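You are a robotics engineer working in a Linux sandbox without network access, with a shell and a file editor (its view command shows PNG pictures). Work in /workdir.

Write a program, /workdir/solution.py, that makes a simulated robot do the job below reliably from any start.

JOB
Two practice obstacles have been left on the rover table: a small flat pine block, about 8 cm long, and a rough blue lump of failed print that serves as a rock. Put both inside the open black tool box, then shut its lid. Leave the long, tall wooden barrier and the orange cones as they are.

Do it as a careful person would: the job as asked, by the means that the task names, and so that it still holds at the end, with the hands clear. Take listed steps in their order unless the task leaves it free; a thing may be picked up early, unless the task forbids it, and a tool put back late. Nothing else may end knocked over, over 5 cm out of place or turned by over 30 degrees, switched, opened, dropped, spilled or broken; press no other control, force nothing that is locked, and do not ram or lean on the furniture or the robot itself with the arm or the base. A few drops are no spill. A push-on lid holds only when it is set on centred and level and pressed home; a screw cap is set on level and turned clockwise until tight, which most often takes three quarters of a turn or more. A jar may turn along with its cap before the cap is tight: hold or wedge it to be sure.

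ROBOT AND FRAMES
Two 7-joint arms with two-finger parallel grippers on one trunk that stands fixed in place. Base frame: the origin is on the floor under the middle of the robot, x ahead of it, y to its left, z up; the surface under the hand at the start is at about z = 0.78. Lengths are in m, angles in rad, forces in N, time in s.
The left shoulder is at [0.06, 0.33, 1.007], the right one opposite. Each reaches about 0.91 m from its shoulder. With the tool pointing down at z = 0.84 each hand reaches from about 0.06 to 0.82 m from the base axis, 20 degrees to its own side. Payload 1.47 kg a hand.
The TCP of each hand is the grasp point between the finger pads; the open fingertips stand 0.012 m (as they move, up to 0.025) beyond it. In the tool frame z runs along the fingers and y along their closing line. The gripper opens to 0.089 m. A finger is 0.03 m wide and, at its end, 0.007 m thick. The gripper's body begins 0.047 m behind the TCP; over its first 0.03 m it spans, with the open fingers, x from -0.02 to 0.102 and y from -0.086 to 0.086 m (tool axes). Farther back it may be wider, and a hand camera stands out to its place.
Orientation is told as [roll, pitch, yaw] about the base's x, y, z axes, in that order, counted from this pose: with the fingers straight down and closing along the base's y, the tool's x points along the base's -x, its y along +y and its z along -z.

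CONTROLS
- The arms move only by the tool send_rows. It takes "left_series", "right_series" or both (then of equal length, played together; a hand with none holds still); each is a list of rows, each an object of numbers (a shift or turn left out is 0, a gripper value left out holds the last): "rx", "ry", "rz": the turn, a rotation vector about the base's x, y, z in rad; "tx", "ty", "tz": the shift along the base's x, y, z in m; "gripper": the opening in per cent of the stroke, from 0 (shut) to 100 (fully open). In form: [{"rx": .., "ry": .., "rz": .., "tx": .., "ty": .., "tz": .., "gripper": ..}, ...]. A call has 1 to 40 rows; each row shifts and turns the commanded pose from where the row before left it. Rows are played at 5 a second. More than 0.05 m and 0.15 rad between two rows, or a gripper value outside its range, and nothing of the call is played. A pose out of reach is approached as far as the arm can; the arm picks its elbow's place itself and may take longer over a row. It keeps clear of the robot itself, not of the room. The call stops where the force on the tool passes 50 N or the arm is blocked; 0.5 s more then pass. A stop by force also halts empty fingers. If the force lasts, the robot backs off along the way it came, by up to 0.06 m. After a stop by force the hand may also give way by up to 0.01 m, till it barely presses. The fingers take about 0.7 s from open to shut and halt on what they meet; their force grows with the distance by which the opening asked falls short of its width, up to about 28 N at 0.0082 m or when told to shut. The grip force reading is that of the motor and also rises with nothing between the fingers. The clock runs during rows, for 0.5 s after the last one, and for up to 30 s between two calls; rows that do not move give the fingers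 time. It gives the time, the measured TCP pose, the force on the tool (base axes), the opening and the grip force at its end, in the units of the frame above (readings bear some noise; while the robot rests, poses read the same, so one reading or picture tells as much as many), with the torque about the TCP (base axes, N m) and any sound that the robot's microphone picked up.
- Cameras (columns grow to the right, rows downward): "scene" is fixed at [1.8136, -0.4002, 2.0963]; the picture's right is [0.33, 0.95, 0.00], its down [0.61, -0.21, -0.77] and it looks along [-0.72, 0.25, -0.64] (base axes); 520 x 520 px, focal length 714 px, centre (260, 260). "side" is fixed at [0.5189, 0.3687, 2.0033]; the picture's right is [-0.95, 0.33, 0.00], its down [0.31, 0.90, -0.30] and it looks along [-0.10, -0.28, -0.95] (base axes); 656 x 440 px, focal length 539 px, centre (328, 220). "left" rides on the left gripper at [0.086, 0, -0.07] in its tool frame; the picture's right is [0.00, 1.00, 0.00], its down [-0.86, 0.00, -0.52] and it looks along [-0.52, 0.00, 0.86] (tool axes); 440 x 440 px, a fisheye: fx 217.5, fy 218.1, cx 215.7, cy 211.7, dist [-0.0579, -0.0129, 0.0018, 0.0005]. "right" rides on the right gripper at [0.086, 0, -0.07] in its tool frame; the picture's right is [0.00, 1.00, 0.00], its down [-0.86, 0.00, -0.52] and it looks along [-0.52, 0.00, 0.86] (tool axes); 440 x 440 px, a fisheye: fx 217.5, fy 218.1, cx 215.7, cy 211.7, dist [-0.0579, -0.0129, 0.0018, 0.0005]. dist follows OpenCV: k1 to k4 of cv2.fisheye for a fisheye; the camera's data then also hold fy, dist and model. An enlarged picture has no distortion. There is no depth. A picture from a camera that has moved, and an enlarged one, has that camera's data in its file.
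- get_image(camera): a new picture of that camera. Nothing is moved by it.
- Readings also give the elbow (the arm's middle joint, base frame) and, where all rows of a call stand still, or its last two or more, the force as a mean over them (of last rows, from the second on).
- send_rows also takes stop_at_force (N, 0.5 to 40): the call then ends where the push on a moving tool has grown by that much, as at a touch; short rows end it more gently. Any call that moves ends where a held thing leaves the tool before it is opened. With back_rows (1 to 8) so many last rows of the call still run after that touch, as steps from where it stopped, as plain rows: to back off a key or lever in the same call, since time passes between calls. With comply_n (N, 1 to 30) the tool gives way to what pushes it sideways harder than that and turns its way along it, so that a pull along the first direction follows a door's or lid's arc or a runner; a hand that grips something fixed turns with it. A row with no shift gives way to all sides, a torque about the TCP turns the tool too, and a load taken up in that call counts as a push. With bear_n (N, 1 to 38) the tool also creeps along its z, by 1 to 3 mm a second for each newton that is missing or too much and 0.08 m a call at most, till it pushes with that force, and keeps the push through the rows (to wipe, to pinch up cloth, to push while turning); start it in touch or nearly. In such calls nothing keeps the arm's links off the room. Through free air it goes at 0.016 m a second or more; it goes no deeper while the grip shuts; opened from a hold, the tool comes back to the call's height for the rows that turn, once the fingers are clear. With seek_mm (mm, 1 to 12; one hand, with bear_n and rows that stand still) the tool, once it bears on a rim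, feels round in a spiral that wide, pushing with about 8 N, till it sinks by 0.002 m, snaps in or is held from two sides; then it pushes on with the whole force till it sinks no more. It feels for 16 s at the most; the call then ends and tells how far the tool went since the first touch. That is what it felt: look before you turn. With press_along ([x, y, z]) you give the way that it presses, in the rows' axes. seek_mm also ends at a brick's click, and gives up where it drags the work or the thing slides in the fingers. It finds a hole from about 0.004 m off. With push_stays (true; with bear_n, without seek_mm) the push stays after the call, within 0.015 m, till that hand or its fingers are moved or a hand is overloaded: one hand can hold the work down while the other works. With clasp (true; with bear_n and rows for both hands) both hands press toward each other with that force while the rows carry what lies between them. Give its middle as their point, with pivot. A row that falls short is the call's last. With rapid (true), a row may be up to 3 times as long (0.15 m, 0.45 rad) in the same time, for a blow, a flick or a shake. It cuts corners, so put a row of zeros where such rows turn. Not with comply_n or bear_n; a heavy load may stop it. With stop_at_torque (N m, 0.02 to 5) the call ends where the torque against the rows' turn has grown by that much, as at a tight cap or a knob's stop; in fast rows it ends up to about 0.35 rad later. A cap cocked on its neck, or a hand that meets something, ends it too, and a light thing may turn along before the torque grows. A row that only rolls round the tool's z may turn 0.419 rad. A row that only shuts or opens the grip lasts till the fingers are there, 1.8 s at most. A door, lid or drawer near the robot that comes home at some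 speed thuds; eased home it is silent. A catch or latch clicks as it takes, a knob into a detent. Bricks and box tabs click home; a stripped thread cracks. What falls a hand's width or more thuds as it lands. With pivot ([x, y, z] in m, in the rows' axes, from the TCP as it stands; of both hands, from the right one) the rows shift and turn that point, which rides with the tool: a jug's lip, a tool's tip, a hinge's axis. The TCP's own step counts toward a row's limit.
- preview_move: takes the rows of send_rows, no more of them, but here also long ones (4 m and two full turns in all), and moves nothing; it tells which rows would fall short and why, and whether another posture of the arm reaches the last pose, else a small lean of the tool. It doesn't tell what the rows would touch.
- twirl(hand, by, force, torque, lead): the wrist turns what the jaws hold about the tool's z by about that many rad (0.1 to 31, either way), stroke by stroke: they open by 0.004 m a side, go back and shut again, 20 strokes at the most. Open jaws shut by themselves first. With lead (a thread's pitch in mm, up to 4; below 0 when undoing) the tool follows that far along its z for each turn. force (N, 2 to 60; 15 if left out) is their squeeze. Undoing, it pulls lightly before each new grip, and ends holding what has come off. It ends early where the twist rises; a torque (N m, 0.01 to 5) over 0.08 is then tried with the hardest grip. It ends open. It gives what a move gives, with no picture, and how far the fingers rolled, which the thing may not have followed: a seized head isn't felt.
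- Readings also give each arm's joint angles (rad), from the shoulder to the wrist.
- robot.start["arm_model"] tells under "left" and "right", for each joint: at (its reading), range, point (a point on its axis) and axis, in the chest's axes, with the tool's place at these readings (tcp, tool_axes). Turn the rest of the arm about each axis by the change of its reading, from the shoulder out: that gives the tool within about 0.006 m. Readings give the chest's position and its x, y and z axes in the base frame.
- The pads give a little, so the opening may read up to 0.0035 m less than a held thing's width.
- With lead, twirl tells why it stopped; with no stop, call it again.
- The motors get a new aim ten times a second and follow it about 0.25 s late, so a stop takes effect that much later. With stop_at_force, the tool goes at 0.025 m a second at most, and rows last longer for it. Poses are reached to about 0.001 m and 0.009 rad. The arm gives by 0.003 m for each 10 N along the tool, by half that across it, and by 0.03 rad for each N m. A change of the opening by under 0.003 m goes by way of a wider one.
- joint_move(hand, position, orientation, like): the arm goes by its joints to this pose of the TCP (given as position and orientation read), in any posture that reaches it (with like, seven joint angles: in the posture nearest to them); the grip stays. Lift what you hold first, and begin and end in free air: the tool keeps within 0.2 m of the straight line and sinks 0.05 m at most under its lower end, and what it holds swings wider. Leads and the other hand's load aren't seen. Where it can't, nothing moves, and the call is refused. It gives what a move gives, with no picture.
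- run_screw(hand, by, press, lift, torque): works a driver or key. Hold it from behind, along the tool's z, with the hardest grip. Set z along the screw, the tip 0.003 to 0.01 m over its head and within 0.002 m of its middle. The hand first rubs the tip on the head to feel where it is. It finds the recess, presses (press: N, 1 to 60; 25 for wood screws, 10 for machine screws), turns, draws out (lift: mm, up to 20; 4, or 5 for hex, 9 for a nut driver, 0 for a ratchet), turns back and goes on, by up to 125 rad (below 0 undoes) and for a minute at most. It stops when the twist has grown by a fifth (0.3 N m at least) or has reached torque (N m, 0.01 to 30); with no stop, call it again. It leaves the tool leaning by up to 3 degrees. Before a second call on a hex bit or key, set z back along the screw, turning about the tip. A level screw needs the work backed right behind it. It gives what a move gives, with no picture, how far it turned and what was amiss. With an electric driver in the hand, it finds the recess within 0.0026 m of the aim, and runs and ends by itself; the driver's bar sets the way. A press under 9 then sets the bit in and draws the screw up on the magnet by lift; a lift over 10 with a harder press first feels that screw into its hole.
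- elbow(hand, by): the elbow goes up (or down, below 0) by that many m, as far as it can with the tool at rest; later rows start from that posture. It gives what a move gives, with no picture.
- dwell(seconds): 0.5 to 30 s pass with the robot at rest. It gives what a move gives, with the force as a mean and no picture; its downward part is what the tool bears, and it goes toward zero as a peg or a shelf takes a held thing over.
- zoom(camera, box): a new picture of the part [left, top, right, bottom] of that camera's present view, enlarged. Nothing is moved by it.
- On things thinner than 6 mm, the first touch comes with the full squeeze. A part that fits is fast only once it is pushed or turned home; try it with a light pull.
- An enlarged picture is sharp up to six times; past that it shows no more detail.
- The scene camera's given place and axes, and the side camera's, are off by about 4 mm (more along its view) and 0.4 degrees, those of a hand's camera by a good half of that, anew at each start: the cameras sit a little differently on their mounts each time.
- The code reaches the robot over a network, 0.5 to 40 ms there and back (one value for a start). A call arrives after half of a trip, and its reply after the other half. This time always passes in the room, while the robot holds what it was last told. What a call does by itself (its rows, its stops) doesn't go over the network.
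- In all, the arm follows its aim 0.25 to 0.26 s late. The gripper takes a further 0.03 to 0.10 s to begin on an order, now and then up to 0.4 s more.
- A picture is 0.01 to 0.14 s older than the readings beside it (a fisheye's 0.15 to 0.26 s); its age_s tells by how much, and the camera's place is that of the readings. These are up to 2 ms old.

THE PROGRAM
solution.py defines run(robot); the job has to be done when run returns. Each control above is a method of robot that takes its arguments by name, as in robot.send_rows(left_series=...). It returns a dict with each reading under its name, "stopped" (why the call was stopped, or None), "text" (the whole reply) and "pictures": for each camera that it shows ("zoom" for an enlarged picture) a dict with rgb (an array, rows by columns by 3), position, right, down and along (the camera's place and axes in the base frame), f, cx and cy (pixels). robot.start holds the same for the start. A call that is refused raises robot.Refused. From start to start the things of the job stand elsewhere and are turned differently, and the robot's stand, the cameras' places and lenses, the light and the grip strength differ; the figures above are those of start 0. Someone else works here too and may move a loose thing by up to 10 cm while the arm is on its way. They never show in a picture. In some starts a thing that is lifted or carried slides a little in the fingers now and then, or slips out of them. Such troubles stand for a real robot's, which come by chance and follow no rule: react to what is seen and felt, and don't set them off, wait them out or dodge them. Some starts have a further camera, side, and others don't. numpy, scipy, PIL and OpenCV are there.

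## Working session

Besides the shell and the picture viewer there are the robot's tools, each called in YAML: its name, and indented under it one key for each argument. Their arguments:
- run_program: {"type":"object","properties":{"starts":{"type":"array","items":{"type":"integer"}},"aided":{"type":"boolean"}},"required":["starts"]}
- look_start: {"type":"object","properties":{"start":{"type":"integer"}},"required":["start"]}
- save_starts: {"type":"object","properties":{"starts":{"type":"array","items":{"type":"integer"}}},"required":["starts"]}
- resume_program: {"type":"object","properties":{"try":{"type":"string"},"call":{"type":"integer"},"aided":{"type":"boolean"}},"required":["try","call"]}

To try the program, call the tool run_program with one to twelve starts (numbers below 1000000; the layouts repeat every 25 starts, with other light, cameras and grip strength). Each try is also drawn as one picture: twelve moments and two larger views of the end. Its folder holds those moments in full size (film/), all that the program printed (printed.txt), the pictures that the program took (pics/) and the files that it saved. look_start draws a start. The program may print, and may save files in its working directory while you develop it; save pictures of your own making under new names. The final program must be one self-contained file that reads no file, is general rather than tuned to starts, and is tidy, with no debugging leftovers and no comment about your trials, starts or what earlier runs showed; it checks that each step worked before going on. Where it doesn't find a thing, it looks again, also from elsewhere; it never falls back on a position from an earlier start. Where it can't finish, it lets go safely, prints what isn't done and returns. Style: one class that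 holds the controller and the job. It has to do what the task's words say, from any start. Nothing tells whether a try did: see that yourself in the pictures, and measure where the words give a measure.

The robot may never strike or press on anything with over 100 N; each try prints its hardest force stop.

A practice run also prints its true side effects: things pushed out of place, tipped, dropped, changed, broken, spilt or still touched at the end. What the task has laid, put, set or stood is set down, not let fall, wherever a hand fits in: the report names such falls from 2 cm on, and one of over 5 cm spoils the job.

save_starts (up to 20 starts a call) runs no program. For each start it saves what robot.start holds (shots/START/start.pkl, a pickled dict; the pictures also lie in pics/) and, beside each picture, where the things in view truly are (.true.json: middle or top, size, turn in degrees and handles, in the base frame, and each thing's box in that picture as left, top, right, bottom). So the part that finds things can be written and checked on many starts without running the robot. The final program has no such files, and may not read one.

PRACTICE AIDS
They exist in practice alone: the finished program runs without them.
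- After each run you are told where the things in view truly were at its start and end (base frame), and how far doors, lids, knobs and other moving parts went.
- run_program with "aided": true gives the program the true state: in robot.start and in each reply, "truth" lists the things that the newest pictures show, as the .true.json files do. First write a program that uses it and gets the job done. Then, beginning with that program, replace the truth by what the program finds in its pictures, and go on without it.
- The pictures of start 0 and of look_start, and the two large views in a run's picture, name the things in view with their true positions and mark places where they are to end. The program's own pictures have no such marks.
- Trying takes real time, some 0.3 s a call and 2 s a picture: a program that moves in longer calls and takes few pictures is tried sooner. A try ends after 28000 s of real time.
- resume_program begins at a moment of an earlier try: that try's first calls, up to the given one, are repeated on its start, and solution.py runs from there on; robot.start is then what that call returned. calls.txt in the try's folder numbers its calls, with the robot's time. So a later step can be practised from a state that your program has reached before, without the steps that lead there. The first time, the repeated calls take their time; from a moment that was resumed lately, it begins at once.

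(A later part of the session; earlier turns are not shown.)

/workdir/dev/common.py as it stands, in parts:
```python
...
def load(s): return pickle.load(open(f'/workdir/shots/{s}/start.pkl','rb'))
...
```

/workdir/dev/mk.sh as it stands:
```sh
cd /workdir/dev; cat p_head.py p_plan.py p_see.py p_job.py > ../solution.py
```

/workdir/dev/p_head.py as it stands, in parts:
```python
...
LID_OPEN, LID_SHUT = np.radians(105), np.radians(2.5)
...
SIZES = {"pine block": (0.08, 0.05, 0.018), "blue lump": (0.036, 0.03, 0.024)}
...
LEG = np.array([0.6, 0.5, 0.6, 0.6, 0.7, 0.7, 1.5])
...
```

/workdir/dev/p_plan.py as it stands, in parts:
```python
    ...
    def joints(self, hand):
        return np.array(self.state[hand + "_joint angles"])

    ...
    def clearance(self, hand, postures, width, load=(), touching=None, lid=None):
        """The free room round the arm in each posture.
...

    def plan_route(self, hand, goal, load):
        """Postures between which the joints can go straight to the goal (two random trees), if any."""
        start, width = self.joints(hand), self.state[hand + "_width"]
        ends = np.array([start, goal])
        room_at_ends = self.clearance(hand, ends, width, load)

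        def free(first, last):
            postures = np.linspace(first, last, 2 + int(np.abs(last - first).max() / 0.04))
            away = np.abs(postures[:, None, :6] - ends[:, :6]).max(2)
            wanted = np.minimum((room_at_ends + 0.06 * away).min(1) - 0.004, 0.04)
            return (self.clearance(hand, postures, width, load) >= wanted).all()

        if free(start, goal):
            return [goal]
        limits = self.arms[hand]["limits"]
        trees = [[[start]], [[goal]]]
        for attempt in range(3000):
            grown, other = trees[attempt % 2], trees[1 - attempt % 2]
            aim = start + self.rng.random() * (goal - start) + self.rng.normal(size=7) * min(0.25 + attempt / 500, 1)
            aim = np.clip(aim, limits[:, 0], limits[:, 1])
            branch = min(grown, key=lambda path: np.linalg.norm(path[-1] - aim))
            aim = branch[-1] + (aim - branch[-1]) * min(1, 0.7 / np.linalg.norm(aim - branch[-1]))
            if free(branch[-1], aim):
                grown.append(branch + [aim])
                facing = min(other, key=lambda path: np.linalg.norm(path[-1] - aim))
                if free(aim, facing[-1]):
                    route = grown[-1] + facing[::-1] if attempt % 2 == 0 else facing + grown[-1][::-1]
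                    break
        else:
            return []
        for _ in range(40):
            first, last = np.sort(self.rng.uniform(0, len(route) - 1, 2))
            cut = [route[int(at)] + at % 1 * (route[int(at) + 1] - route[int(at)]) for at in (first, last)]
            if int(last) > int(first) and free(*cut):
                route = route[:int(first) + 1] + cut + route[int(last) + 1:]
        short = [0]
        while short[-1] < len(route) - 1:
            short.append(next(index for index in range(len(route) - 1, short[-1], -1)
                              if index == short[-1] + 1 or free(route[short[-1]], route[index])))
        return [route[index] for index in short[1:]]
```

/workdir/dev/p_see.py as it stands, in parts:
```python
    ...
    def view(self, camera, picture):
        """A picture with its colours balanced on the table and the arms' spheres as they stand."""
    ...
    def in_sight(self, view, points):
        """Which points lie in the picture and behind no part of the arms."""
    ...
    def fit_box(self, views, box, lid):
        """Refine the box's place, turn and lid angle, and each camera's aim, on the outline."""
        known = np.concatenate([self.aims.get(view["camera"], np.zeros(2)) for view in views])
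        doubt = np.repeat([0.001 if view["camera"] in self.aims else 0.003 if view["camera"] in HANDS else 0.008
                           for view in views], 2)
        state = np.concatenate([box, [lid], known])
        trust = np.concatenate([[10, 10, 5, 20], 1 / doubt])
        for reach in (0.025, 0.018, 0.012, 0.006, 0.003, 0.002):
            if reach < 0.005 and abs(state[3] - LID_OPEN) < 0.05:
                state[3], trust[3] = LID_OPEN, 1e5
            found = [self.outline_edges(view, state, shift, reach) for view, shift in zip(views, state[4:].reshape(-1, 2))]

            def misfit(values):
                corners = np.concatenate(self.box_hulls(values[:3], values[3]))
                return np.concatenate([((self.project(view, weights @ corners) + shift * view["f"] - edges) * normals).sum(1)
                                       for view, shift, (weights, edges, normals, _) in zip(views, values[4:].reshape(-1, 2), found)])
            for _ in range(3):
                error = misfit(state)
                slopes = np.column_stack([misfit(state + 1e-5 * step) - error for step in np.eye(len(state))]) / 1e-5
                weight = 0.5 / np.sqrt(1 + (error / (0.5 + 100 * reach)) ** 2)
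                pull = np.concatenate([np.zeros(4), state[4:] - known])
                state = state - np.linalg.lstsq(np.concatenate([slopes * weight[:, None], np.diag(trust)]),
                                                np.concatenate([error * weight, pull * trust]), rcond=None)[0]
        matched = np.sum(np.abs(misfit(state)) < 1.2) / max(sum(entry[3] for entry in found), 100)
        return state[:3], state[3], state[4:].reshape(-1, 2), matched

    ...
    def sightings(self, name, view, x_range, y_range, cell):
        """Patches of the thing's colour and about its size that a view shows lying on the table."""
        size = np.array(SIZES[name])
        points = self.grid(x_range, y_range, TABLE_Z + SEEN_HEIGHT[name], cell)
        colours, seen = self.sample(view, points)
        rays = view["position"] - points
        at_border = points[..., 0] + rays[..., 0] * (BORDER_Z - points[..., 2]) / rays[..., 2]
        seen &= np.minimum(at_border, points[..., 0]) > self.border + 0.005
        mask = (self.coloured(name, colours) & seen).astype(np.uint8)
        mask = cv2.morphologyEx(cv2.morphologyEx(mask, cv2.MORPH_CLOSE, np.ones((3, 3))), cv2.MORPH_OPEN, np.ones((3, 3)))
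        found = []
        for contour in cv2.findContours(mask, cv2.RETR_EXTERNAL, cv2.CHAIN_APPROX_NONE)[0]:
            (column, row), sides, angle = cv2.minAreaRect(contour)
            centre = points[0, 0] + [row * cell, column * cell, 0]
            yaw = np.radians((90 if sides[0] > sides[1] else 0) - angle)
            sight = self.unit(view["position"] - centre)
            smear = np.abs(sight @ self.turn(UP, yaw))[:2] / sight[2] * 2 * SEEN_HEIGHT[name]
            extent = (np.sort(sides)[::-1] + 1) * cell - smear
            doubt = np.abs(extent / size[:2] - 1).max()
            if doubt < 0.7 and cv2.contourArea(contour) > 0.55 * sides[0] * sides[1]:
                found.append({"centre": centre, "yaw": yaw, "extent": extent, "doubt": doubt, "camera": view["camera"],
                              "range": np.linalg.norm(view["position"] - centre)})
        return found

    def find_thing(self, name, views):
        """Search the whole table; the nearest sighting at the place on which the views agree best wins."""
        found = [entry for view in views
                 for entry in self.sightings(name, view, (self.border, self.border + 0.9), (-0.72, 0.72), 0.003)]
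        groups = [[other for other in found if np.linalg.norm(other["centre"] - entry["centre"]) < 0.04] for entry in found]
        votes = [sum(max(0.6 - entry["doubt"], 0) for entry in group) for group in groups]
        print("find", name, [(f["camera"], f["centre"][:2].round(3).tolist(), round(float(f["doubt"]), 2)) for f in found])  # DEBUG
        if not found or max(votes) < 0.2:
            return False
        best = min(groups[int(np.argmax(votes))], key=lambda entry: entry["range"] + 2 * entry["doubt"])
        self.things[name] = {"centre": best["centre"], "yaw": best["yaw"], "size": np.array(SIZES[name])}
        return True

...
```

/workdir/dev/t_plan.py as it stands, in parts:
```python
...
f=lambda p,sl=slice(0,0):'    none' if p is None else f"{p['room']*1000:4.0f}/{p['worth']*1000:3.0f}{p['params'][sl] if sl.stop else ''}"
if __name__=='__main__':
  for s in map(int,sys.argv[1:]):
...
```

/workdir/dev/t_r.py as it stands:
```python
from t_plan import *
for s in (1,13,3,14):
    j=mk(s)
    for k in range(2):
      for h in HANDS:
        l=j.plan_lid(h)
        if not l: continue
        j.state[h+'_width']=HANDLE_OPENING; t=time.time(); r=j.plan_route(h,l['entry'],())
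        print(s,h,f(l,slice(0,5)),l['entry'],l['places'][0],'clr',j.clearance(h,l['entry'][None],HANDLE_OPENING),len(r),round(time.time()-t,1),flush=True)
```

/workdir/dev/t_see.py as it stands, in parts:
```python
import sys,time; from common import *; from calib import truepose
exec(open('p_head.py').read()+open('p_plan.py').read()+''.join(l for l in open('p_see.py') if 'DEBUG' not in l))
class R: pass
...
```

```bash
cd /workdir/dev; python - <<'EOF'
p=open('p_plan.py').read()
a=p.index('    def plan_route(self')
p=p[:a]+'''    def plan_route(self, hand, goal, load):
        """Postures between which the joints can go straight to the goal (two random trees), if any."""
        ends, width = np.array([self.joints(hand), goal]), self.state[hand + "_width"]
        room_at_ends, limits = self.clearance(hand, ends, width, load), self.arms[hand]["limits"]

        def advance(first, last, margin):
            """The furthest posture on the way that keeps the margin, or near the ends nearly their own room."""
            postures = np.linspace(first, last, 2 + int(np.abs(last - first).max() / 0.04))
            away = np.abs(postures[:, None, :6] - ends[:, :6]).max(2)
            wanted = np.minimum((room_at_ends + 0.06 * away).min(1) - 0.004, margin)
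            blocked = self.clearance(hand, postures, width, load) < wanted
            return postures[max(blocked.argmax() - 2, 0)] if blocked.any() else last

        def grow(tree, aim, margin):
            branch = tree[np.linalg.norm((np.array([path[-1] for path in tree]) - aim) / LEG, axis=1).argmin()]
            branch = branch + [advance(branch[-1], aim, margin)]
            if np.abs(branch[-1] - branch[-2]).max() > 0.05:
                tree.append(branch)
            return branch

        trees = [[[ends[0]]], [[ends[1]]]]
        for attempt in range(3000):
            margin, side = np.interp(attempt, [400, 1600], [0.04, 0.02]), attempt % 2
            near = trees[side][self.rng.integers(len(trees[side]))][-1]
            spread = self.rng.normal(size=7) * self.rng.uniform(0.2, 0.9)
            aim = np.clip(near + self.rng.random() * (ends[1 - side] - near) / 2 + spread, limits[:, 0], limits[:, 1])
            grown = grow(trees[side], aim if attempt else ends[0], margin)
            facing = grow(trees[1 - side], grown[-1], margin)
            if facing[-1] is grown[-1]:
                route = (grown + facing[-2::-1])[::1 - 2 * side]
                break
        else:
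            return []
        for _ in range(60):
            first, last = np.sort(self.rng.uniform(0, len(route) - 1, 2))
            cut = [route[int(at)] + at % 1 * (route[int(at) + 1] - route[int(at)]) for at in (first, last)]
            if int(last) > int(first) and advance(*cut, margin) is cut[1]:
                route = route[:int(first) + 1] + cut + route[int(last) + 1:]
        short = [0]
        while short[-1] < len(route) - 1:
            short.append(next(index for index in range(len(route) - 1, short[-1], -1) if index == short[-1] + 1
                              or advance(route[short[-1]], route[index], margin) is route[index]))
        return [route[index] for index in short[1:]]
'''
open('p_plan.py','w').write(p)
EOF
export OMP_NUM_THREADS=1 OPENBLAS_NUM_THREADS=1
python t_r.py | cut -c1-20,110- & python t_plan.py 3 14 13 1 8 11; wait
```

```text
 3 | pine r D g   43/ 41[0.15]   s   14/ 10[-0.12  0.1 ]  r121 | blue r D g   44/ 25[-0.25]  s    5/  3[0.05 0.1 ]    r231 | lid r   30/ 22[ 0.2  -0.12  0.23] r4 32
1 left   28/ 22[ 0.0lr [0.03] 2 0.2
1 right   29/ 26[ 0.clr [0.03] 3 5.2
1 left   28/ 22[ 0.0lr [0.03] 2 0.2
1 right   29/ 26[ 0.clr [0.03] 4 3.8
13 left   28/ 17[ 0.clr [0.02] 5 0.5
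13 right   30/ 25[ 0 clr [0.03] 4 1.4
13 left   28/ 17[ 0.clr [0.02] 4 0.3
13 right   30/ 25[ 0 clr [0.03] 5 2.7
3 left   29/ 21[ 0.0lr [0.03] 4 0.3
3 right   28/ 22[ 0.clr [0.03] 4 0.4
3 left   28/ 21[ 0.0lr [0.03] 3 0.6
3 right   32/ 22[ 0.clr [0.03] 4 0.3
14 left   29/ 14[-0.clr [0.03] 2 1.0
14 right   30/ 23[ 0 clr [0.03] 4 0.2
14 left   29/ 14[-0.clr [0.03] 2 1.3
14 right   29/ 23[ 0 clr [0.03] 3 0.3
14 | pine r D g   39/ 34[-0.16]  s   13/ 10[-0.09 -0.08]  r121 | blue r D g   44/ 34[-0.05]  s   17/ 13[ 0.12 -0.11]  r241 | lid r   28/ 22[ 0.28 -0.11  0.17] r4 32
13 | pine r D g   43/ 43[-0.16]  s   19/ 18[-0.04 -0.07]  r151 | blue r D g   43/ 43[-0.01]  s   16/ 15[0.01 0.01]    r331 | lid r   28/ 25[ 0.22 -0.12  0.1 ] r5 25
 1 | pine r D g   43/ 43[-0.17]  s   21/ 20[-0.04 -0.04]  r111 | blue r D g   32/ 48[-0.]    s   26/ 25[0.08 0.09]    r451 | lid r   30/ 25[ 0.25 -0.11 -0.03] r3 22
 8 | pine l D g   42/ 43[0.]     s   20/ 19[-0.06 -0.01]  r341 | blue l D g   12/ 23[-0.41]  s   23/ 18[-0.17  0.04]  r121 | lid l   29/ 24[-0.16 -0.13  0.13] r6 25
11 | pine l D g   42/ 46[0.]     s   23/ 20[-0.1   0.08]  r312 | blue r D g    5/ 24[-0.16]  s   21/ 18[0.08 0.13]    r241 | lid l   28/ 27[-0.03 -0.11  0.  ] r1 26
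```

```bash
sh /workdir/dev/mk.sh; cd /workdir; python -c "import solution"
```

```text
(no output)
```

run_program:
  starts: [3,14,13,11]

```text
start 3: the program ran to its end; ended at 217 s after 127 calls; force stops 0; side effects: none; picture: runs/007_start3/film.png
truly, at the start (base frame, m): pine block middle [0.34, -0.2, 0.789], turned 180.0 degrees; tool box top [0.748, 0.037, 0.784], turned 84.0 degrees; failed print middle [0.373, 0.223, 0.792], turned 65.0 degrees; tool box lid middle [0.574, 0.055, 0.997], turned to 105.0 degrees (shut 0.0, open 105.0)
truly, at the end (base frame, m): tool box lid middle [0.748, 0.035, 0.947], turned to -0.0 degrees (shut 0.0, open 105.0); rover power switch middle [0.342, 0.754, 0.836], turned to -12.0 degrees (shut -12.0, open 12.0); rover go button middle [0.4, 0.745, 0.838], slid to -0.0 (shut 0.0, open 0.003); marker cone middle [0.37, -0.7, 0.824], turned -95.0 degrees; rover right wheel middle [0.307, 0.76, 0.812], turned to 0.0 degrees (shut 0.0, open 360.0); rover mode dial middle [0.375, 0.835, 0.844], turned to 0.0 degrees (shut 0.0, open 60.0); rover middle [0.375, 0.789, 0.807], turned 0.0 degrees; rover left wheel middle [0.443, 0.76, 0.812], turned to 0.0 degrees (shut 0.0, open 360.0)
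truly, parts that move: tool box lid turns from 0 (shut) to 105 (open) degrees: 105 at the start, -0 to 105 on the way, -0 at the end; rover power switch turns from -12 (shut) to 12 (open) degrees: -12 at the start, -12 to -12 on the way, -12 at the end; rover go button slides from 0 (shut) to 3 (open) mm: -0 at the start, -0 to -0 on the way, -0 at the end; rover right wheel turns from 0 (shut) to 360 (open) degrees: 0 at the start, 0 to 0 on the way, 0 at the end; rover mode dial turns from 0 (shut) to 60 (open) degrees: 0 at the start, 0 to 0 on the way, 0 at the end; rover left wheel turns from 0 (shut) to 360 (open) degrees: 0 at the start, 0 to 0 on the way, 0 at the end
e force on the tool changed by as much as was asked; the commanded pose now  None 0.0888 0.0501
at floor [-0.0012  0.0021  0.0062] [-0.1, 0.1, 0.3] 0.0501
close pine block [([0.7379, -0.0363], -58, [0.085, 0.055])]
route 83.7 right 2 [-1.01 -0.17 -0.08  1.62  0.5   1.92  1.23]
blue lump left grasp 0.04 [ 0.19  0.04 -0.02  0.  ] None
blue lump right grasp 0.043 [ 2.78 -0.    0.    0.  ] 0.008
blue lump left grasp 0.039 [ 1.34 -0.25 -0.    0.  ] -0.001
blue lump right grasp 0.039 [ 1.28 -0.25  0.    0.  ] 0.005
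blue lump left grasp 0.045 [ 0.19  0.25 -0.    0.  ] -0.001
blue lump right grasp 0.045 [ 2.33  0.25 -0.    0.  ] 0.0
route 108.7 right 2 [ 1.05  0.57  0.01  1.23 -0.01  1.34  0.28]
  off 0.021 [-0.25 -0.    0.25  0.01 -0.   -0.   -0.  ]
close blue lump [([0.3696, 0.2244], 63, [0.038, 0.033])]
  adjust 0.013 room 0.0433 0.0433 miss [0.]
close blue lump [([0.3696, 0.2227], 65, [0.04, 0.032])]
  adjust 0.0016 room 0.0433 0.0433 miss [0.]
at grasp [ 0.0001  0.0005 -0.0002]
width 0.03 [-0.5, -0.5, -0.3]
lifted 134.6 0.03 [-0.2, -0.4, -0.4]
set (np.float64(0.007), array([ 0.15,  0.02,  3.3 , -0.1 ,  0.09,  0.06, -0.28]))
route 134.6 right 4 [-0.02  0.82  0.73  0.98 -0.64  1.46  2.11]
box [0.7482 0.0364 4.604 ] 105.0 [0.42, 0.78, 0.78]
  adjust 0.0009 room 0.0074 0.0074 miss [0.]
  ! 157.1 send_rows stopped in row 15 (right hand): the force on the tool changed by as much as was asked; the commanded pose now  None 0.0888 0.03
at floor [-0.001  -0.0002  0.0011] [2.1, -0.2, 1.3] 0.03
close blue lump [([0.7551, -0.114], 0, [0.033, 0.027])]
route 163.2 right 1 [-1.01 -0.17 -0.08  1.62  0.5   1.92  1.23]
box [0.7485 0.0366 4.6033] 105.0 [0.63, 0.77, 0.77]
lid right 0.029 [ 0.03 -0.64  0.19 -0.11  0.23]
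route 175.5 right 5 [ 1.32  0.23 -0.26  2.44 -2.14  1.41  1.17]
  off 0.02 [-0.25  0.    0.26 -0.    0.    0.02 -0.  ]
box [0.7489 0.0366 4.6031] 105.0 [0.37, 0.74, 0.74]
  adjust 0.0004 room 0.0293 0.0293 miss [0.0001]
at handle [-0.     -0.0005 -0.0003] [0.0, -0.3, 0.4]
handle 0.0223 [0.7, 1.9, 0.9] [-0.01, -0.12, -0.1]
2 0.0219 [-1.3, 2.0, 1.8] [0.07, 0.14, -0.05]
6 0.0219 [-1.1, 2.5, 1.9] [0.14, 0.35, -0.02]
10 0.0223 [3.2, 2.4, 0.1] [-0.03, 0.25, -0.04]
  ! 203.3 send_rows  click 0.0888 0.0223
14 0.0223 [0.9, -1.9, -3.6] [0.03, 0.27, 0.0]
box [0.7457 0.0349 4.6019] -0.3 [0.85, 0.32, 0.32]
route 207.4 right 1 [-1.01 -0.17 -0.08  1.62  0.5   1.92  1.23]
box [0.7472 0.0347 4.5993] -0.3 [0.73, 0.32, 0.73]
Done: both things are in the tool box and its lid is shut.

start 14: the program crashed; ended at 90 s after 55 calls; force stops 0; side effects: none; picture: runs/007_start14/film.png
truly, at the start (base frame, m): pine block middle [0.34, -0.25, 0.789], turned 180.0 degrees; tool box top [0.781, -0.021, 0.784], turned 70.0 degrees; failed print middle [0.479, 0.237, 0.792], turned 28.0 degrees; tool box lid middle [0.617, 0.038, 0.997], turned to 105.0 degrees (shut 0.0, open 105.0)
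truly, at the end (base frame, m): pine block middle [0.474, -0.201, 0.789], turned -179.0 degrees; tool box top [0.781, -0.021, 0.784], turned 70.0 degrees; failed print middle [0.479, 0.237, 0.792], turned 28.0 degrees; tool box lid middle [0.617, 0.038, 0.997], turned to 105.0 degrees (shut 0.0, open 105.0); rover power switch middle [0.342, 0.704, 0.836], turned to -12.0 degrees (shut -12.0, open 12.0); rover go button middle [0.4, 0.695, 0.838], slid to -0.0 (shut 0.0, open 0.003); rover right wheel middle [0.307, 0.71, 0.812], turned to 0.0 degrees (shut 0.0, open 360.0); rover mode dial middle [0.375, 0.785, 0.844], turned to 0.0 degrees (shut 0.0, open 60.0); rover middle [0.375, 0.739, 0.807], turned 0.0 degrees; rover left wheel middle [0.443, 0.71, 0.812], turned to 0.0 degrees (shut 0.0, open 360.0); marker cone middle [0.37, -0.75, 0.824], turned -95.0 degrees
truly, parts that move: tool box lid turns from 0 (shut) to 105 (open) degrees: 105 at the start, 105 to 105 on the way, 105 at the end; rover power switch turns from -12 (shut) to 12 (open) degrees: -12 at the start, -12 to -12 on the way, -12 at the end; rover go button slides from 0 (shut) to 3 (open) mm: -0 at the start, -0 to -0 on the way, -0 at the end; rover right wheel turns from 0 (shut) to 360 (open) degrees: 0 at the start, 0 to 0 on the way, 0 at the end; rover mode dial turns from 0 (shut) to 60 (open) degrees: 0 at the start, 0 to 0 on the way, 0 at the end; rover left wheel turns from 0 (shut) to 360 (open) degrees: 0 at the start, 0 to 0 on the way, 0 at the end
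lifted 48.5 0.0801 [-0.3, -0.4, -0.5]
pine block right grasp 0.042 [ 3.34 -0.03 -0.   -0.02] 0.019
route 54.1 right 1 [ 1.9  -1.09 -0.99  2.37 -0.81  1.59  1.22]
  off 0.019 [-0.05  0.07 -0.    0.01  0.04 -0.05 -0.04]
  off 0.023 [-0.06  0.08  0.    0.01  0.05 -0.06 -0.05]
  off 0.025 [-0.07  0.09  0.01  0.01  0.06 -0.07 -0.06]
close pine block [([0.3425, -0.1623], 3, [0.081, 0.055])]
  adjust 0.0029 room 0.0421 0.0421 miss [0.]
close pine block [([0.3409, -0.163], 3, [0.082, 0.056])]
  adjust 0.0016 room 0.0421 0.0421 miss [0.]
at grasp [ 0.0019  0.0003 -0.0009]
width 0.0497 [0.6, 0.0, -0.4]
lifted 76.8 0.0497 [-0.1, 0.8, -0.6]
set (np.float64(0.019), array([ 0.1 , -0.01, -0.64, -0.14,  0.08,  0.22, -0.13]))
route 76.8 right 3 [-0.01  0.89  0.58  0.78 -0.29  1.54 -0.2 ]
  ! 81.1 joint_move stopped (right hand): the held thing left the tool; the commanded pose is now the measured one thud 0.0887 0.0001
route 81.8 right 1 [-1.01 -0.17 -0.08  1.62  0.51  1.92  1.23]
Traceback (most recent call last):
  File "solution.py", line 990, in run
    ToolBoxJob(robot).run()
    ~~~~~~~~~~~~~~~~~~~~~^^
  File "solution.py", line 978, in run
    left_out = [name for name in SIZES if not self.stow(name)]
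                                              ~~~~~~~~~^^^^^^
  File "solution.py", line 925, in stow
    if name not in self.things and not self.seek(name):
                                       ~~~~~~~~~^^^^^^
  File "solution.py", line 831, in seek
    self.find_box(views)
    ~~~~~~~~~~~~~^^^^^^^
  File "solution.py", line 660, in find_box
    fits = [] if self.box is None else [self.fit_box(views, self.box, lid) for lid in {self.lid, LID_OPEN, 0.0}]
                                        ~~~~~~~~~~~~^^^^^^^^^^^^^^^^^^^^^^
  File "solution.py", line 642, in fit_box
    found = [self.outline_edges(view, state, shift, reach) for view, shift in zip(views, state[4:].reshape(-1, 2))]
             ~~~~~~~~~~~~~~~~~~^^^^^^^^^^^^^^^^^^^^^^^^^^^
  File "solution.py", line 615, in outline_edges
    seen = self.in_sight(view, np.array(weights) @ corners)
                               ~~~~~~~~~~~~~~~~~~^~~~~~~~~
ValueError: matmul: Input operand 1 has a mismatch in its core dimension 0, with gufunc signature (n?,k),(k,m?)->(n?,m?) (size 80 is different from 0)

start 13: the program ran to its end; ended at 201 s after 124 calls; force stops 0; side effects: none; picture: runs/007_start13/film.png
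truly, at the start (base frame, m): pine block middle [0.34, -0.15, 0.789], turned 180.0 degrees; tool box top [0.705, 0.058, 0.784], turned 69.0 degrees; failed print middle [0.336, 0.298, 0.792], turned 94.0 degrees; tool box lid middle [0.541, 0.119, 0.997], turned to 105.0 degrees (shut 0.0, open 105.0)
truly, at the end (base frame, m): tool box lid middle [0.704, 0.056, 0.947], turned to -0.0 degrees (shut 0.0, open 105.0); marker cone middle [0.37, -0.65, 0.824], turned -95.0 degrees; rover go button middle [0.4, 0.795, 0.838], slid to -0.0 (shut 0.0, open 0.003); rover power switch middle [0.342, 0.804, 0.836], turned to -12.0 degrees (shut -12.0, open 12.0)
truly, parts that move: tool box lid turns from 0 (shut) to 105 (open) degrees: 105 at the start, 0 to 105 on the way, -0 at the end; rover go button slides from 0 (shut) to 3 (open) mm: -0 at the start, -0 to -0 on the way, -0 at the end; rover power switch turns from -12 (shut) to 12 (open) degrees: -12 at the start, -12 to -12 on the way, -12 at the end
2, -0.  ,  0.12, -0.  ]))
route 55.8 right 3 [ 0.22  0.72  0.37  1.03 -0.26  1.41 -0.09]
box [0.7059 0.0578 4.3548] 105.0 [0.59, 0.69, 0.69]
  adjust 0.0007 room 0.0219 0.0219 miss [0.]
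  ! 75.2 send_rows stopped in row 13 (right hand): the force on the tool changed by as much as was asked; the commanded pose now  None 0.0889 0.0501
at floor [-0.0001 -0.0007  0.0042] [-0.2, -0.4, 1.2] 0.0501
close pine block [([0.6734, -0.0423], 36, [0.086, 0.057])]
route 81.0 right 1 [-1.01 -0.18 -0.08  1.62  0.51  1.92  1.23]
blue lump left grasp 0.028 [ 1.4   0.19  0.01 -0.  ] None
blue lump right grasp 0.044 [ 0.81  0.01 -0.   -0.01] 0.018
route 93.7 right 3 [ 1.15  0.93  0.01  0.63 -0.    1.57 -0.42]
close blue lump [([0.337, 0.2986], -87, [0.039, 0.032])]
  adjust 0.0029 room 0.0435 0.0435 miss [0.]
close blue lump [([0.338, 0.2963], -86, [0.042, 0.032])]
  adjust 0.0024 room 0.0435 0.0435 miss [0.]
at grasp [0.     0.0008 0.0006]
width 0.0302 [0.0, -0.4, -1.0]
lifted 119.5 0.0302 [-0.1, 0.3, 0.0]
set (np.float64(0.022), array([ 0.02,  0.  ,  0.47,  0.07,  0.17,  0.2 , -0.21]))
route 119.5 right 3 [-0.03  0.92  1.04  1.01 -0.65  1.38 -0.91]
box [0.7062 0.058  4.3561] 105.0 [0.46, 0.72, 0.72]
  adjust 0.0004 room 0.0221 0.0221 miss [0.]
  ! 137.4 send_rows stopped in row 14 (right hand): the force on the tool changed by as much as was asked; the commanded pose now  None 0.0889 0.0302
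at floor [-0.0023 -0.0011  0.0011] [0.0, 0.3, 0.3] 0.0302
close blue lump [([0.6988, 0.0392], -83, [0.038, 0.032])]
route 143.5 right 1 [-1.01 -0.18 -0.08  1.62  0.51  1.92  1.23]
box [0.7061 0.0583 4.3535] 105.0 [0.39, 0.82, 0.82]
lid right 0.029 [ 0.01 -0.04  0.23 -0.13  0.11]
route 156.8 right 3 [ 1.49  0.54 -0.23  1.97 -1.7   1.5   0.91]
  off 0.028 [-0.39 -0.    0.39  0.   -0.    0.   -0.  ]
  off 0.015 [-0.19  0.    0.2   0.   -0.02  0.02  0.01]
box [0.7062 0.0582 4.3538] 105.0 [0.45, 0.7, 0.7]
  adjust 0.0001 room 0.0292 0.0292 miss [0.]
at handle [-0.0002  0.0002  0.0004] [-0.7, 0.7, -0.1]
handle 0.0223 [-1.3, -1.9, 0.8] [-0.08, 0.09, 0.02]
2 0.0218 [-3.0, -1.3, 0.6] [-0.12, 0.2, 0.25]
6 0.0218 [1.1, 2.3, 3.0] [0.05, 0.3, 0.17]
10 0.0225 [3.1, 2.2, 0.4] [0.14, 0.46, 0.06]
  ! 186.6 send_rows  click 0.0889 0.0225
14 0.0225 [-2.6, -1.3, -3.4] [0.12, 0.42, -0.01]
box [0.7047 0.0564 4.3564] 0.2 [0.88, 0.27, 0.27]
route 191.1 right 1 [-1.01 -0.18 -0.08  1.62  0.51  1.92  1.23]
box [0.705  0.0566 4.3589] -0.8 [0.81, 0.26, 0.81]
Done: both things are in the tool box and its lid is shut.

start 11: the program crashed; ended at 21 s after 20 calls; force stops 0; side effects: none; picture: runs/007_start11/film.png
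truly, at the start (base frame, m): pine block middle [0.39, -0.15, 0.789], turned 180.0 degrees; tool box top [0.659, 0.23, 0.784], turned 22.0 degrees; failed print middle [0.367, 0.274, 0.792], turned 106.0 degrees; tool box lid middle [0.594, 0.392, 0.997], turned to 105.0 degrees (shut 0.0, open 105.0)
truly, at the end (base frame, m): pine block middle [0.39, -0.15, 0.789], turned 180.0 degrees; tool box top [0.659, 0.23, 0.784], turned 22.0 degrees; failed print middle [0.367, 0.274, 0.792], turned 106.0 degrees; tool box lid middle [0.594, 0.392, 0.997], turned to 105.0 degrees (shut 0.0, open 105.0); marker cone middle [0.42, -0.65, 0.824], turned -95.0 degrees; rover power switch middle [0.392, 0.804, 0.836], turned to -12.0 degrees (shut -12.0, open 12.0); rover go button middle [0.45, 0.795, 0.838], slid to -0.0 (shut 0.0, open 0.003)
truly, parts that move: tool box lid turns from 0 (shut) to 105 (open) degrees: 105 at the start, 105 to 105 on the way, 105 at the end; rover power switch turns from -12 (shut) to 12 (open) degrees: -12 at the start, -12 to -12 on the way, -12 at the end; rover go button slides from 0 (shut) to 3 (open) mm: -0 at the start, -0 to -0 on the way, -0 at the end
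box [0.662  0.2307 3.5258] 105.0 [0.85]
route 3.2 left 1 [-1.01 -0.18 -0.08  1.62  0.5   1.92  1.23]
route 12.2 right 1 [-1.01 -0.18 -0.08  1.62  0.5   1.92  1.23]
Traceback (most recent call last):
  File "solution.py", line 990, in run
    ToolBoxJob(robot).run()
    ~~~~~~~~~~~~~~~~~~~~~^^
  File "solution.py", line 975, in run
    if not self.survey():
           ~~~~~~~~~~~^^
  File "solution.py", line 821, in survey
    self.find_box(views)
    ~~~~~~~~~~~~~^^^^^^^
  File "solution.py", line 660, in find_box
    fits = [] if self.box is None else [self.fit_box(views, self.box, lid) for lid in {self.lid, LID_OPEN, 0.0}]
                                        ~~~~~~~~~~~~^^^^^^^^^^^^^^^^^^^^^^
  File "solution.py", line 642, in fit_box
    found = [self.outline_edges(view, state, shift, reach) for view, shift in zip(views, state[4:].reshape(-1, 2))]
             ~~~~~~~~~~~~~~~~~~^^^^^^^^^^^^^^^^^^^^^^^^^^^
  File "solution.py", line 615, in outline_edges
    seen = self.in_sight(view, np.array(weights) @ corners)
                               ~~~~~~~~~~~~~~~~~~^~~~~~~~~
ValueError: matmul: Input operand 1 has a mismatch in its core dimension 0, with gufunc signature (n?,k),(k,m?)->(n?,m?) (size 80 is different from 0)
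```

```bash
cd /workdir/runs/007_start14; head -16 printed.txt | cut -c1-230; tail -22 calls.txt | cut -c1-200; ls . pics | head -70 | tr '\n' ' '
```

```text
box [ 0.7827 -0.0229  4.3656] 105.0 [0.87]
route 3.2 left 1 [-1.01 -0.18 -0.08  1.62  0.5   1.92  1.23]
route 11.5 right 1 [-1.01 -0.17 -0.08  1.62  0.51  1.92  1.23]
box [ 0.7828 -0.023   4.3661] 105.0 [0.47, 0.81, 0.81]
find pine block [('right', [0.34, -0.25], 0.06), ('left', [0.343, -0.25], 0.11), ('right', [0.34, -0.25], 0.06), ('left', [0.713, 0.674], 0.48), ('left', [0.343, -0.25], 0.11), ('scene', [0.678, 0.617], 0.29), ('scene', [0.434, 0.
find blue lump [('right', [0.479, 0.239], 0.03), ('left', [0.48, 0.237], 0.07), ('right', [0.479, 0.239], 0.16), ('left', [0.48, 0.236], 0.05), ('scene', [0.469, 0.23], 0.05), ('left', [0.48, 0.233], 0.17), ('side', [0.481, 0.233]
pine block left grasp 0.042 [ 1.22 -0.    0.   -0.  ] None
pine block right grasp 0.027 [ 0.27  0.16 -0.01 -0.  ] 0.022
route 30.7 right 1 [ 1.86 -1.35 -1.01  2.28 -0.87  1.89 -1.96]
  off 0.016 [-0.03  0.06 -0.01  0.    0.03 -0.04 -0.03]
close pine block [([0.34, -0.25], 0, [0.083, 0.054])]
  adjust 0.0005 room 0.027 0.0434 miss [0.]
close pine block [([0.3454, -0.1616], 3, [0.082, 0.053])]
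  adjust 0.0899 room 0.027 0.0434 miss [0.]
lifted 48.5 0.0801 [-0.3, -0.4, -0.5]
pine block right grasp 0.042 [ 3.34 -0.03 -0.   -0.02] 0.019
34 60.1 s joint_move
35 61.1 s dwell
36 61.1 s get_image
37 66.5 s send_rows
38 67.5 s dwell
39 67.5 s get_image
40 71.3 s send_rows
41 72.9 s send_rows
42 76.8 s send_rows
43 79.1 s joint_move
44 81.1 s joint_move
45 81.8 s send_rows
46 83.4 s joint_move
47 84.7 s joint_move
48 86.0 s joint_move
49 87.5 s joint_move
50 88.8 s send_rows
51 89.8 s dwell
52 89.8 s get_image
53 89.9 s get_image
54 89.9 s get_image
55 89.9 s get_image
.: calls.txt film film.png pics printed.txt solution.py  pics: 000_left.json 000_left.png 000_right.json 000_right.png 000_scene.json 000_scene.png 000_side.json 000_side.png 003_scene.json 003_scene.png 004_right.json 004_right.png 005_left.json 005_left.png 006_side.json 006_side.png 017_scene.json 017_scene.png 018_right.json 018_right.png 019_left.json 019_left.png 020_side.json 020_side.png 030_right.json 030_right.png 034_right.json 034_right.png 043_right.json 043_right.png 047_right.json 047_right.png 064_scene.json 064_scene.png 065_right.json 065_right.png 066_left.json 066_left.png 067_side.json 067_side.png 
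```

View /workdir/runs/007_start14/film.png

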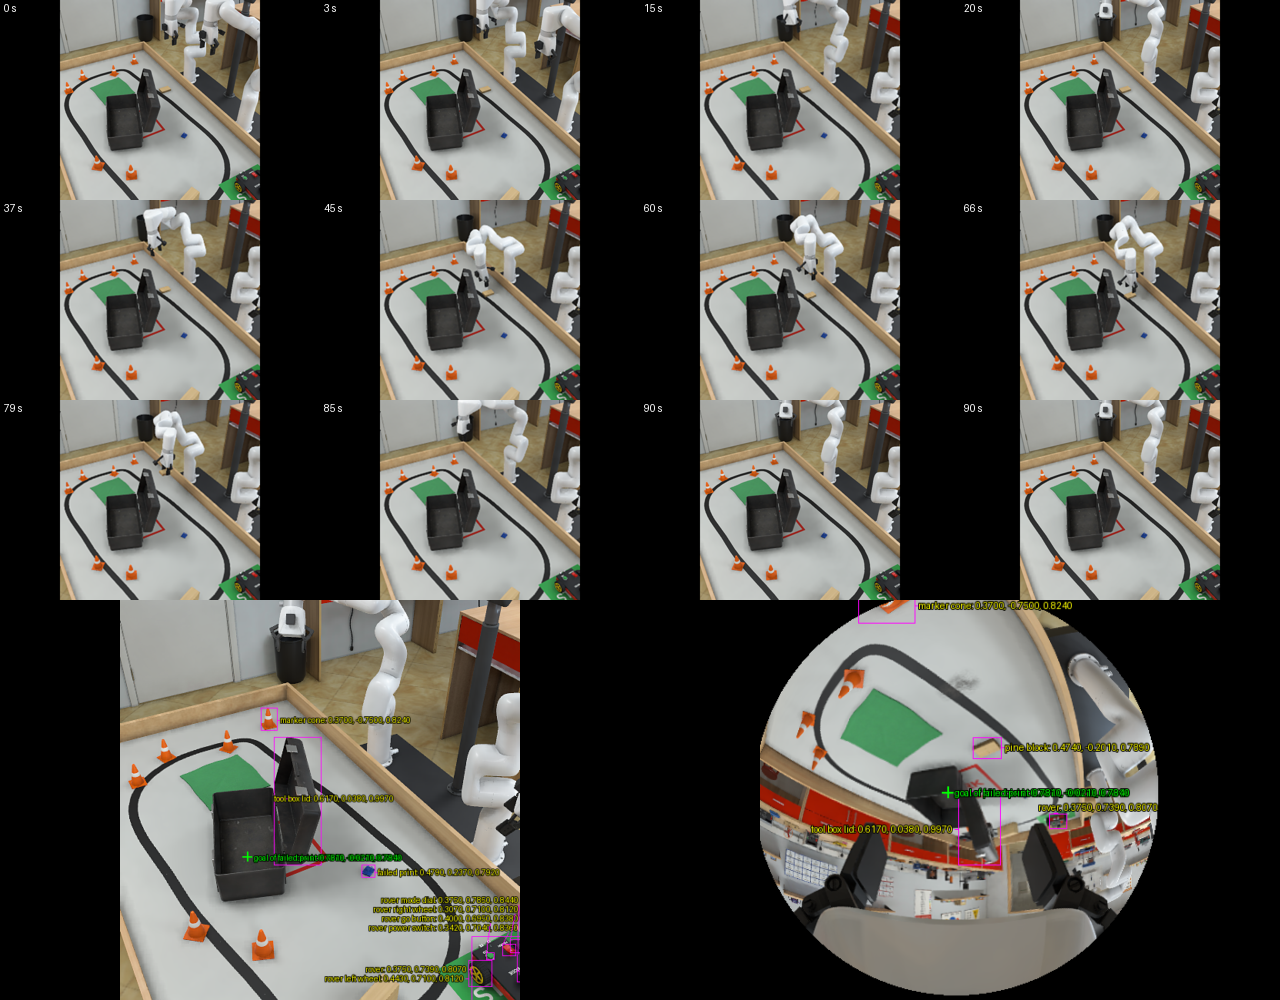

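```bash
cd /workdir/dev; python - <<'EOF'
s=open('p_see.py').read()
s=s.replace('''        seen = self.in_sight(view, np.array(weights) @ corners)
        weights, onward = np.array(weights)[seen], np.array(onward)[seen]
''','''        weights, onward = np.reshape(weights, (-1, len(corners))), np.reshape(onward, (-1, len(corners)))
        seen = self.in_sight(view, weights @ corners)
        weights, onward = weights[seen], onward[seen]
''')
s=s.replace('''                state = state - np.linalg.lstsq(np.concatenate([slopes * weight[:, None], np.diag(trust)]),
                                                np.concatenate([error * weight, pull * trust]), rcond=None)[0]
''','''                change = np.linalg.lstsq(np.concatenate([slopes * weight[:, None], np.diag(trust)]),
                                         np.concatenate([error * weight, pull * trust]), rcond=None)[0]
                state = state - change / max(1, *np.abs(change[:4]) / [0.02, 0.02, 0.1, 0.1])
''')
s=s.replace('''            doubt = np.abs(extent / size[:2] - 1).max()
''','''            cut = inner[contour[:, 0, 1], contour[:, 0, 0]].min() == 0
            doubt = np.abs(extent / size[:2] - 1).max() + 0.25 * cut
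''')
s=s.replace('''        found = []
        for contour in cv2.findContours''','''        inner = cv2.erode(seen.astype(np.uint8), np.ones((5, 5)), borderValue=0)
        found = []
        for contour in cv2.findContours''')
s=s.replace('(-0.72, 0.72), 0.003','(-0.9, 0.9), 0.003')
s=s.replace('''"""Patches of the thing's colour and about its size that a view shows lying on the table."""''','''"""Patches of the thing's colour and about its size that a view shows lying on the table.

        A patch that runs out of sight is more doubtful: it may be the end of something longer.
        """''')
open('p_see.py','w').write(s)
EOF
cat > mk.sh <<'EOF'
# mk.sh: development build (debug lines go to log.txt); mk.sh final: no debug lines
cd /workdir/dev
if [ "$1" = final ]; then cat p_head.py p_plan.py p_see.py p_job.py | grep -v '# DEBUG' > ../solution.py
else (cat p_head.py p_plan.py p_see.py p_job.py | sed '/# DEBUG/s/print(/dbg(/'; printf '\n\ndef dbg(*a):\n    with open("log.txt", "a") as f:\n        print(*a, file=f)\n') > ../solution.py; fi
cd /workdir; python -c "import solution"; rm -rf __pycache__
EOF
cat > t_pics.py <<'EOF'
import sys,json,glob,cv2,time; from t_plan import *
def pic(path):
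    d=json.load(open(path.replace('.png','.json'))); d={k:(np.array(v) if isinstance(v,list) else v) for k,v in d.items()}
    d['rgb']=cv2.imread(path)[...,::-1].copy(); return d
if __name__=='__main__':
  for run,s,ns in (('007_start14',14,range(64,68)),('007_start11',11,range(17,25))):
    j=mk(s); j.things={}
    fs=[f for n in ns for f in glob.glob(f'/workdir/runs/{run}/pics/{n:03}_*.png')]
    V=[j.view(f.split('_')[-1][:-4],pic(f)) for f in fs]
    for lid in (0,LID_OPEN):
        t=time.time(); b,l,a,m=j.fit_box(V,j.box,lid); print(run,len(V),b-j.box,round(np.degrees(l),1),round(m,2),round(time.time()-t,1))
    for n in SIZES: print(n,[(v['camera'],e['centre'][:2],round(float(e['doubt']),2)) for v in V for e in j.sightings(n,v,(j.border,j.border+.9),(-.9,.9),.003)])
EOF
python t_pics.py; sh mk.sh
```

```text
007_start14 4 [ 0. -0. -0.] -25.6 0.63 0.2
007_start14 4 [ 0. -0. -0.] 105.0 0.81 0.3
pine block [('scene', array([0.68, 0.62]), 0.54), ('scene', array([0.43, 0.7 ]), 0.62), ('right', array([ 0.48, -0.2 ]), 0.02), ('left', array([ 0.48, -0.2 ]), 0.12), ('side', array([ 0.48, -0.21]), 0.28)]
blue lump [('scene', array([0.47, 0.23]), 0.06), ('left', array([0.48, 0.23]), 0.17), ('side', array([0.48, 0.23]), 0.04)]
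007_start11 4 [0. 0. 0.] 12.1 0.52 0.3
007_start11 4 [0.   0.   0.01] 105.0 0.84 0.3
pine block [('scene', array([ 0.39, -0.15]), 0.02), ('right', array([1.08, 0.66]), 0.57), ('right', array([0.95, 0.79]), 0.19), ('right', array([ 0.4 , -0.14]), 0.09), ('left', array([1.05, 0.82]), 0.43), ('left', array([ 0.39, -0.15]), 0.19), ('side', array([ 0.38, -0.15]), 0.04)]
blue lump [('scene', array([0.36, 0.27]), 0.25), ('right', array([0.37, 0.29]), 0.29), ('left', array([0.37, 0.27]), 0.17), ('side', array([0.36, 0.28]), 0.17)]
```

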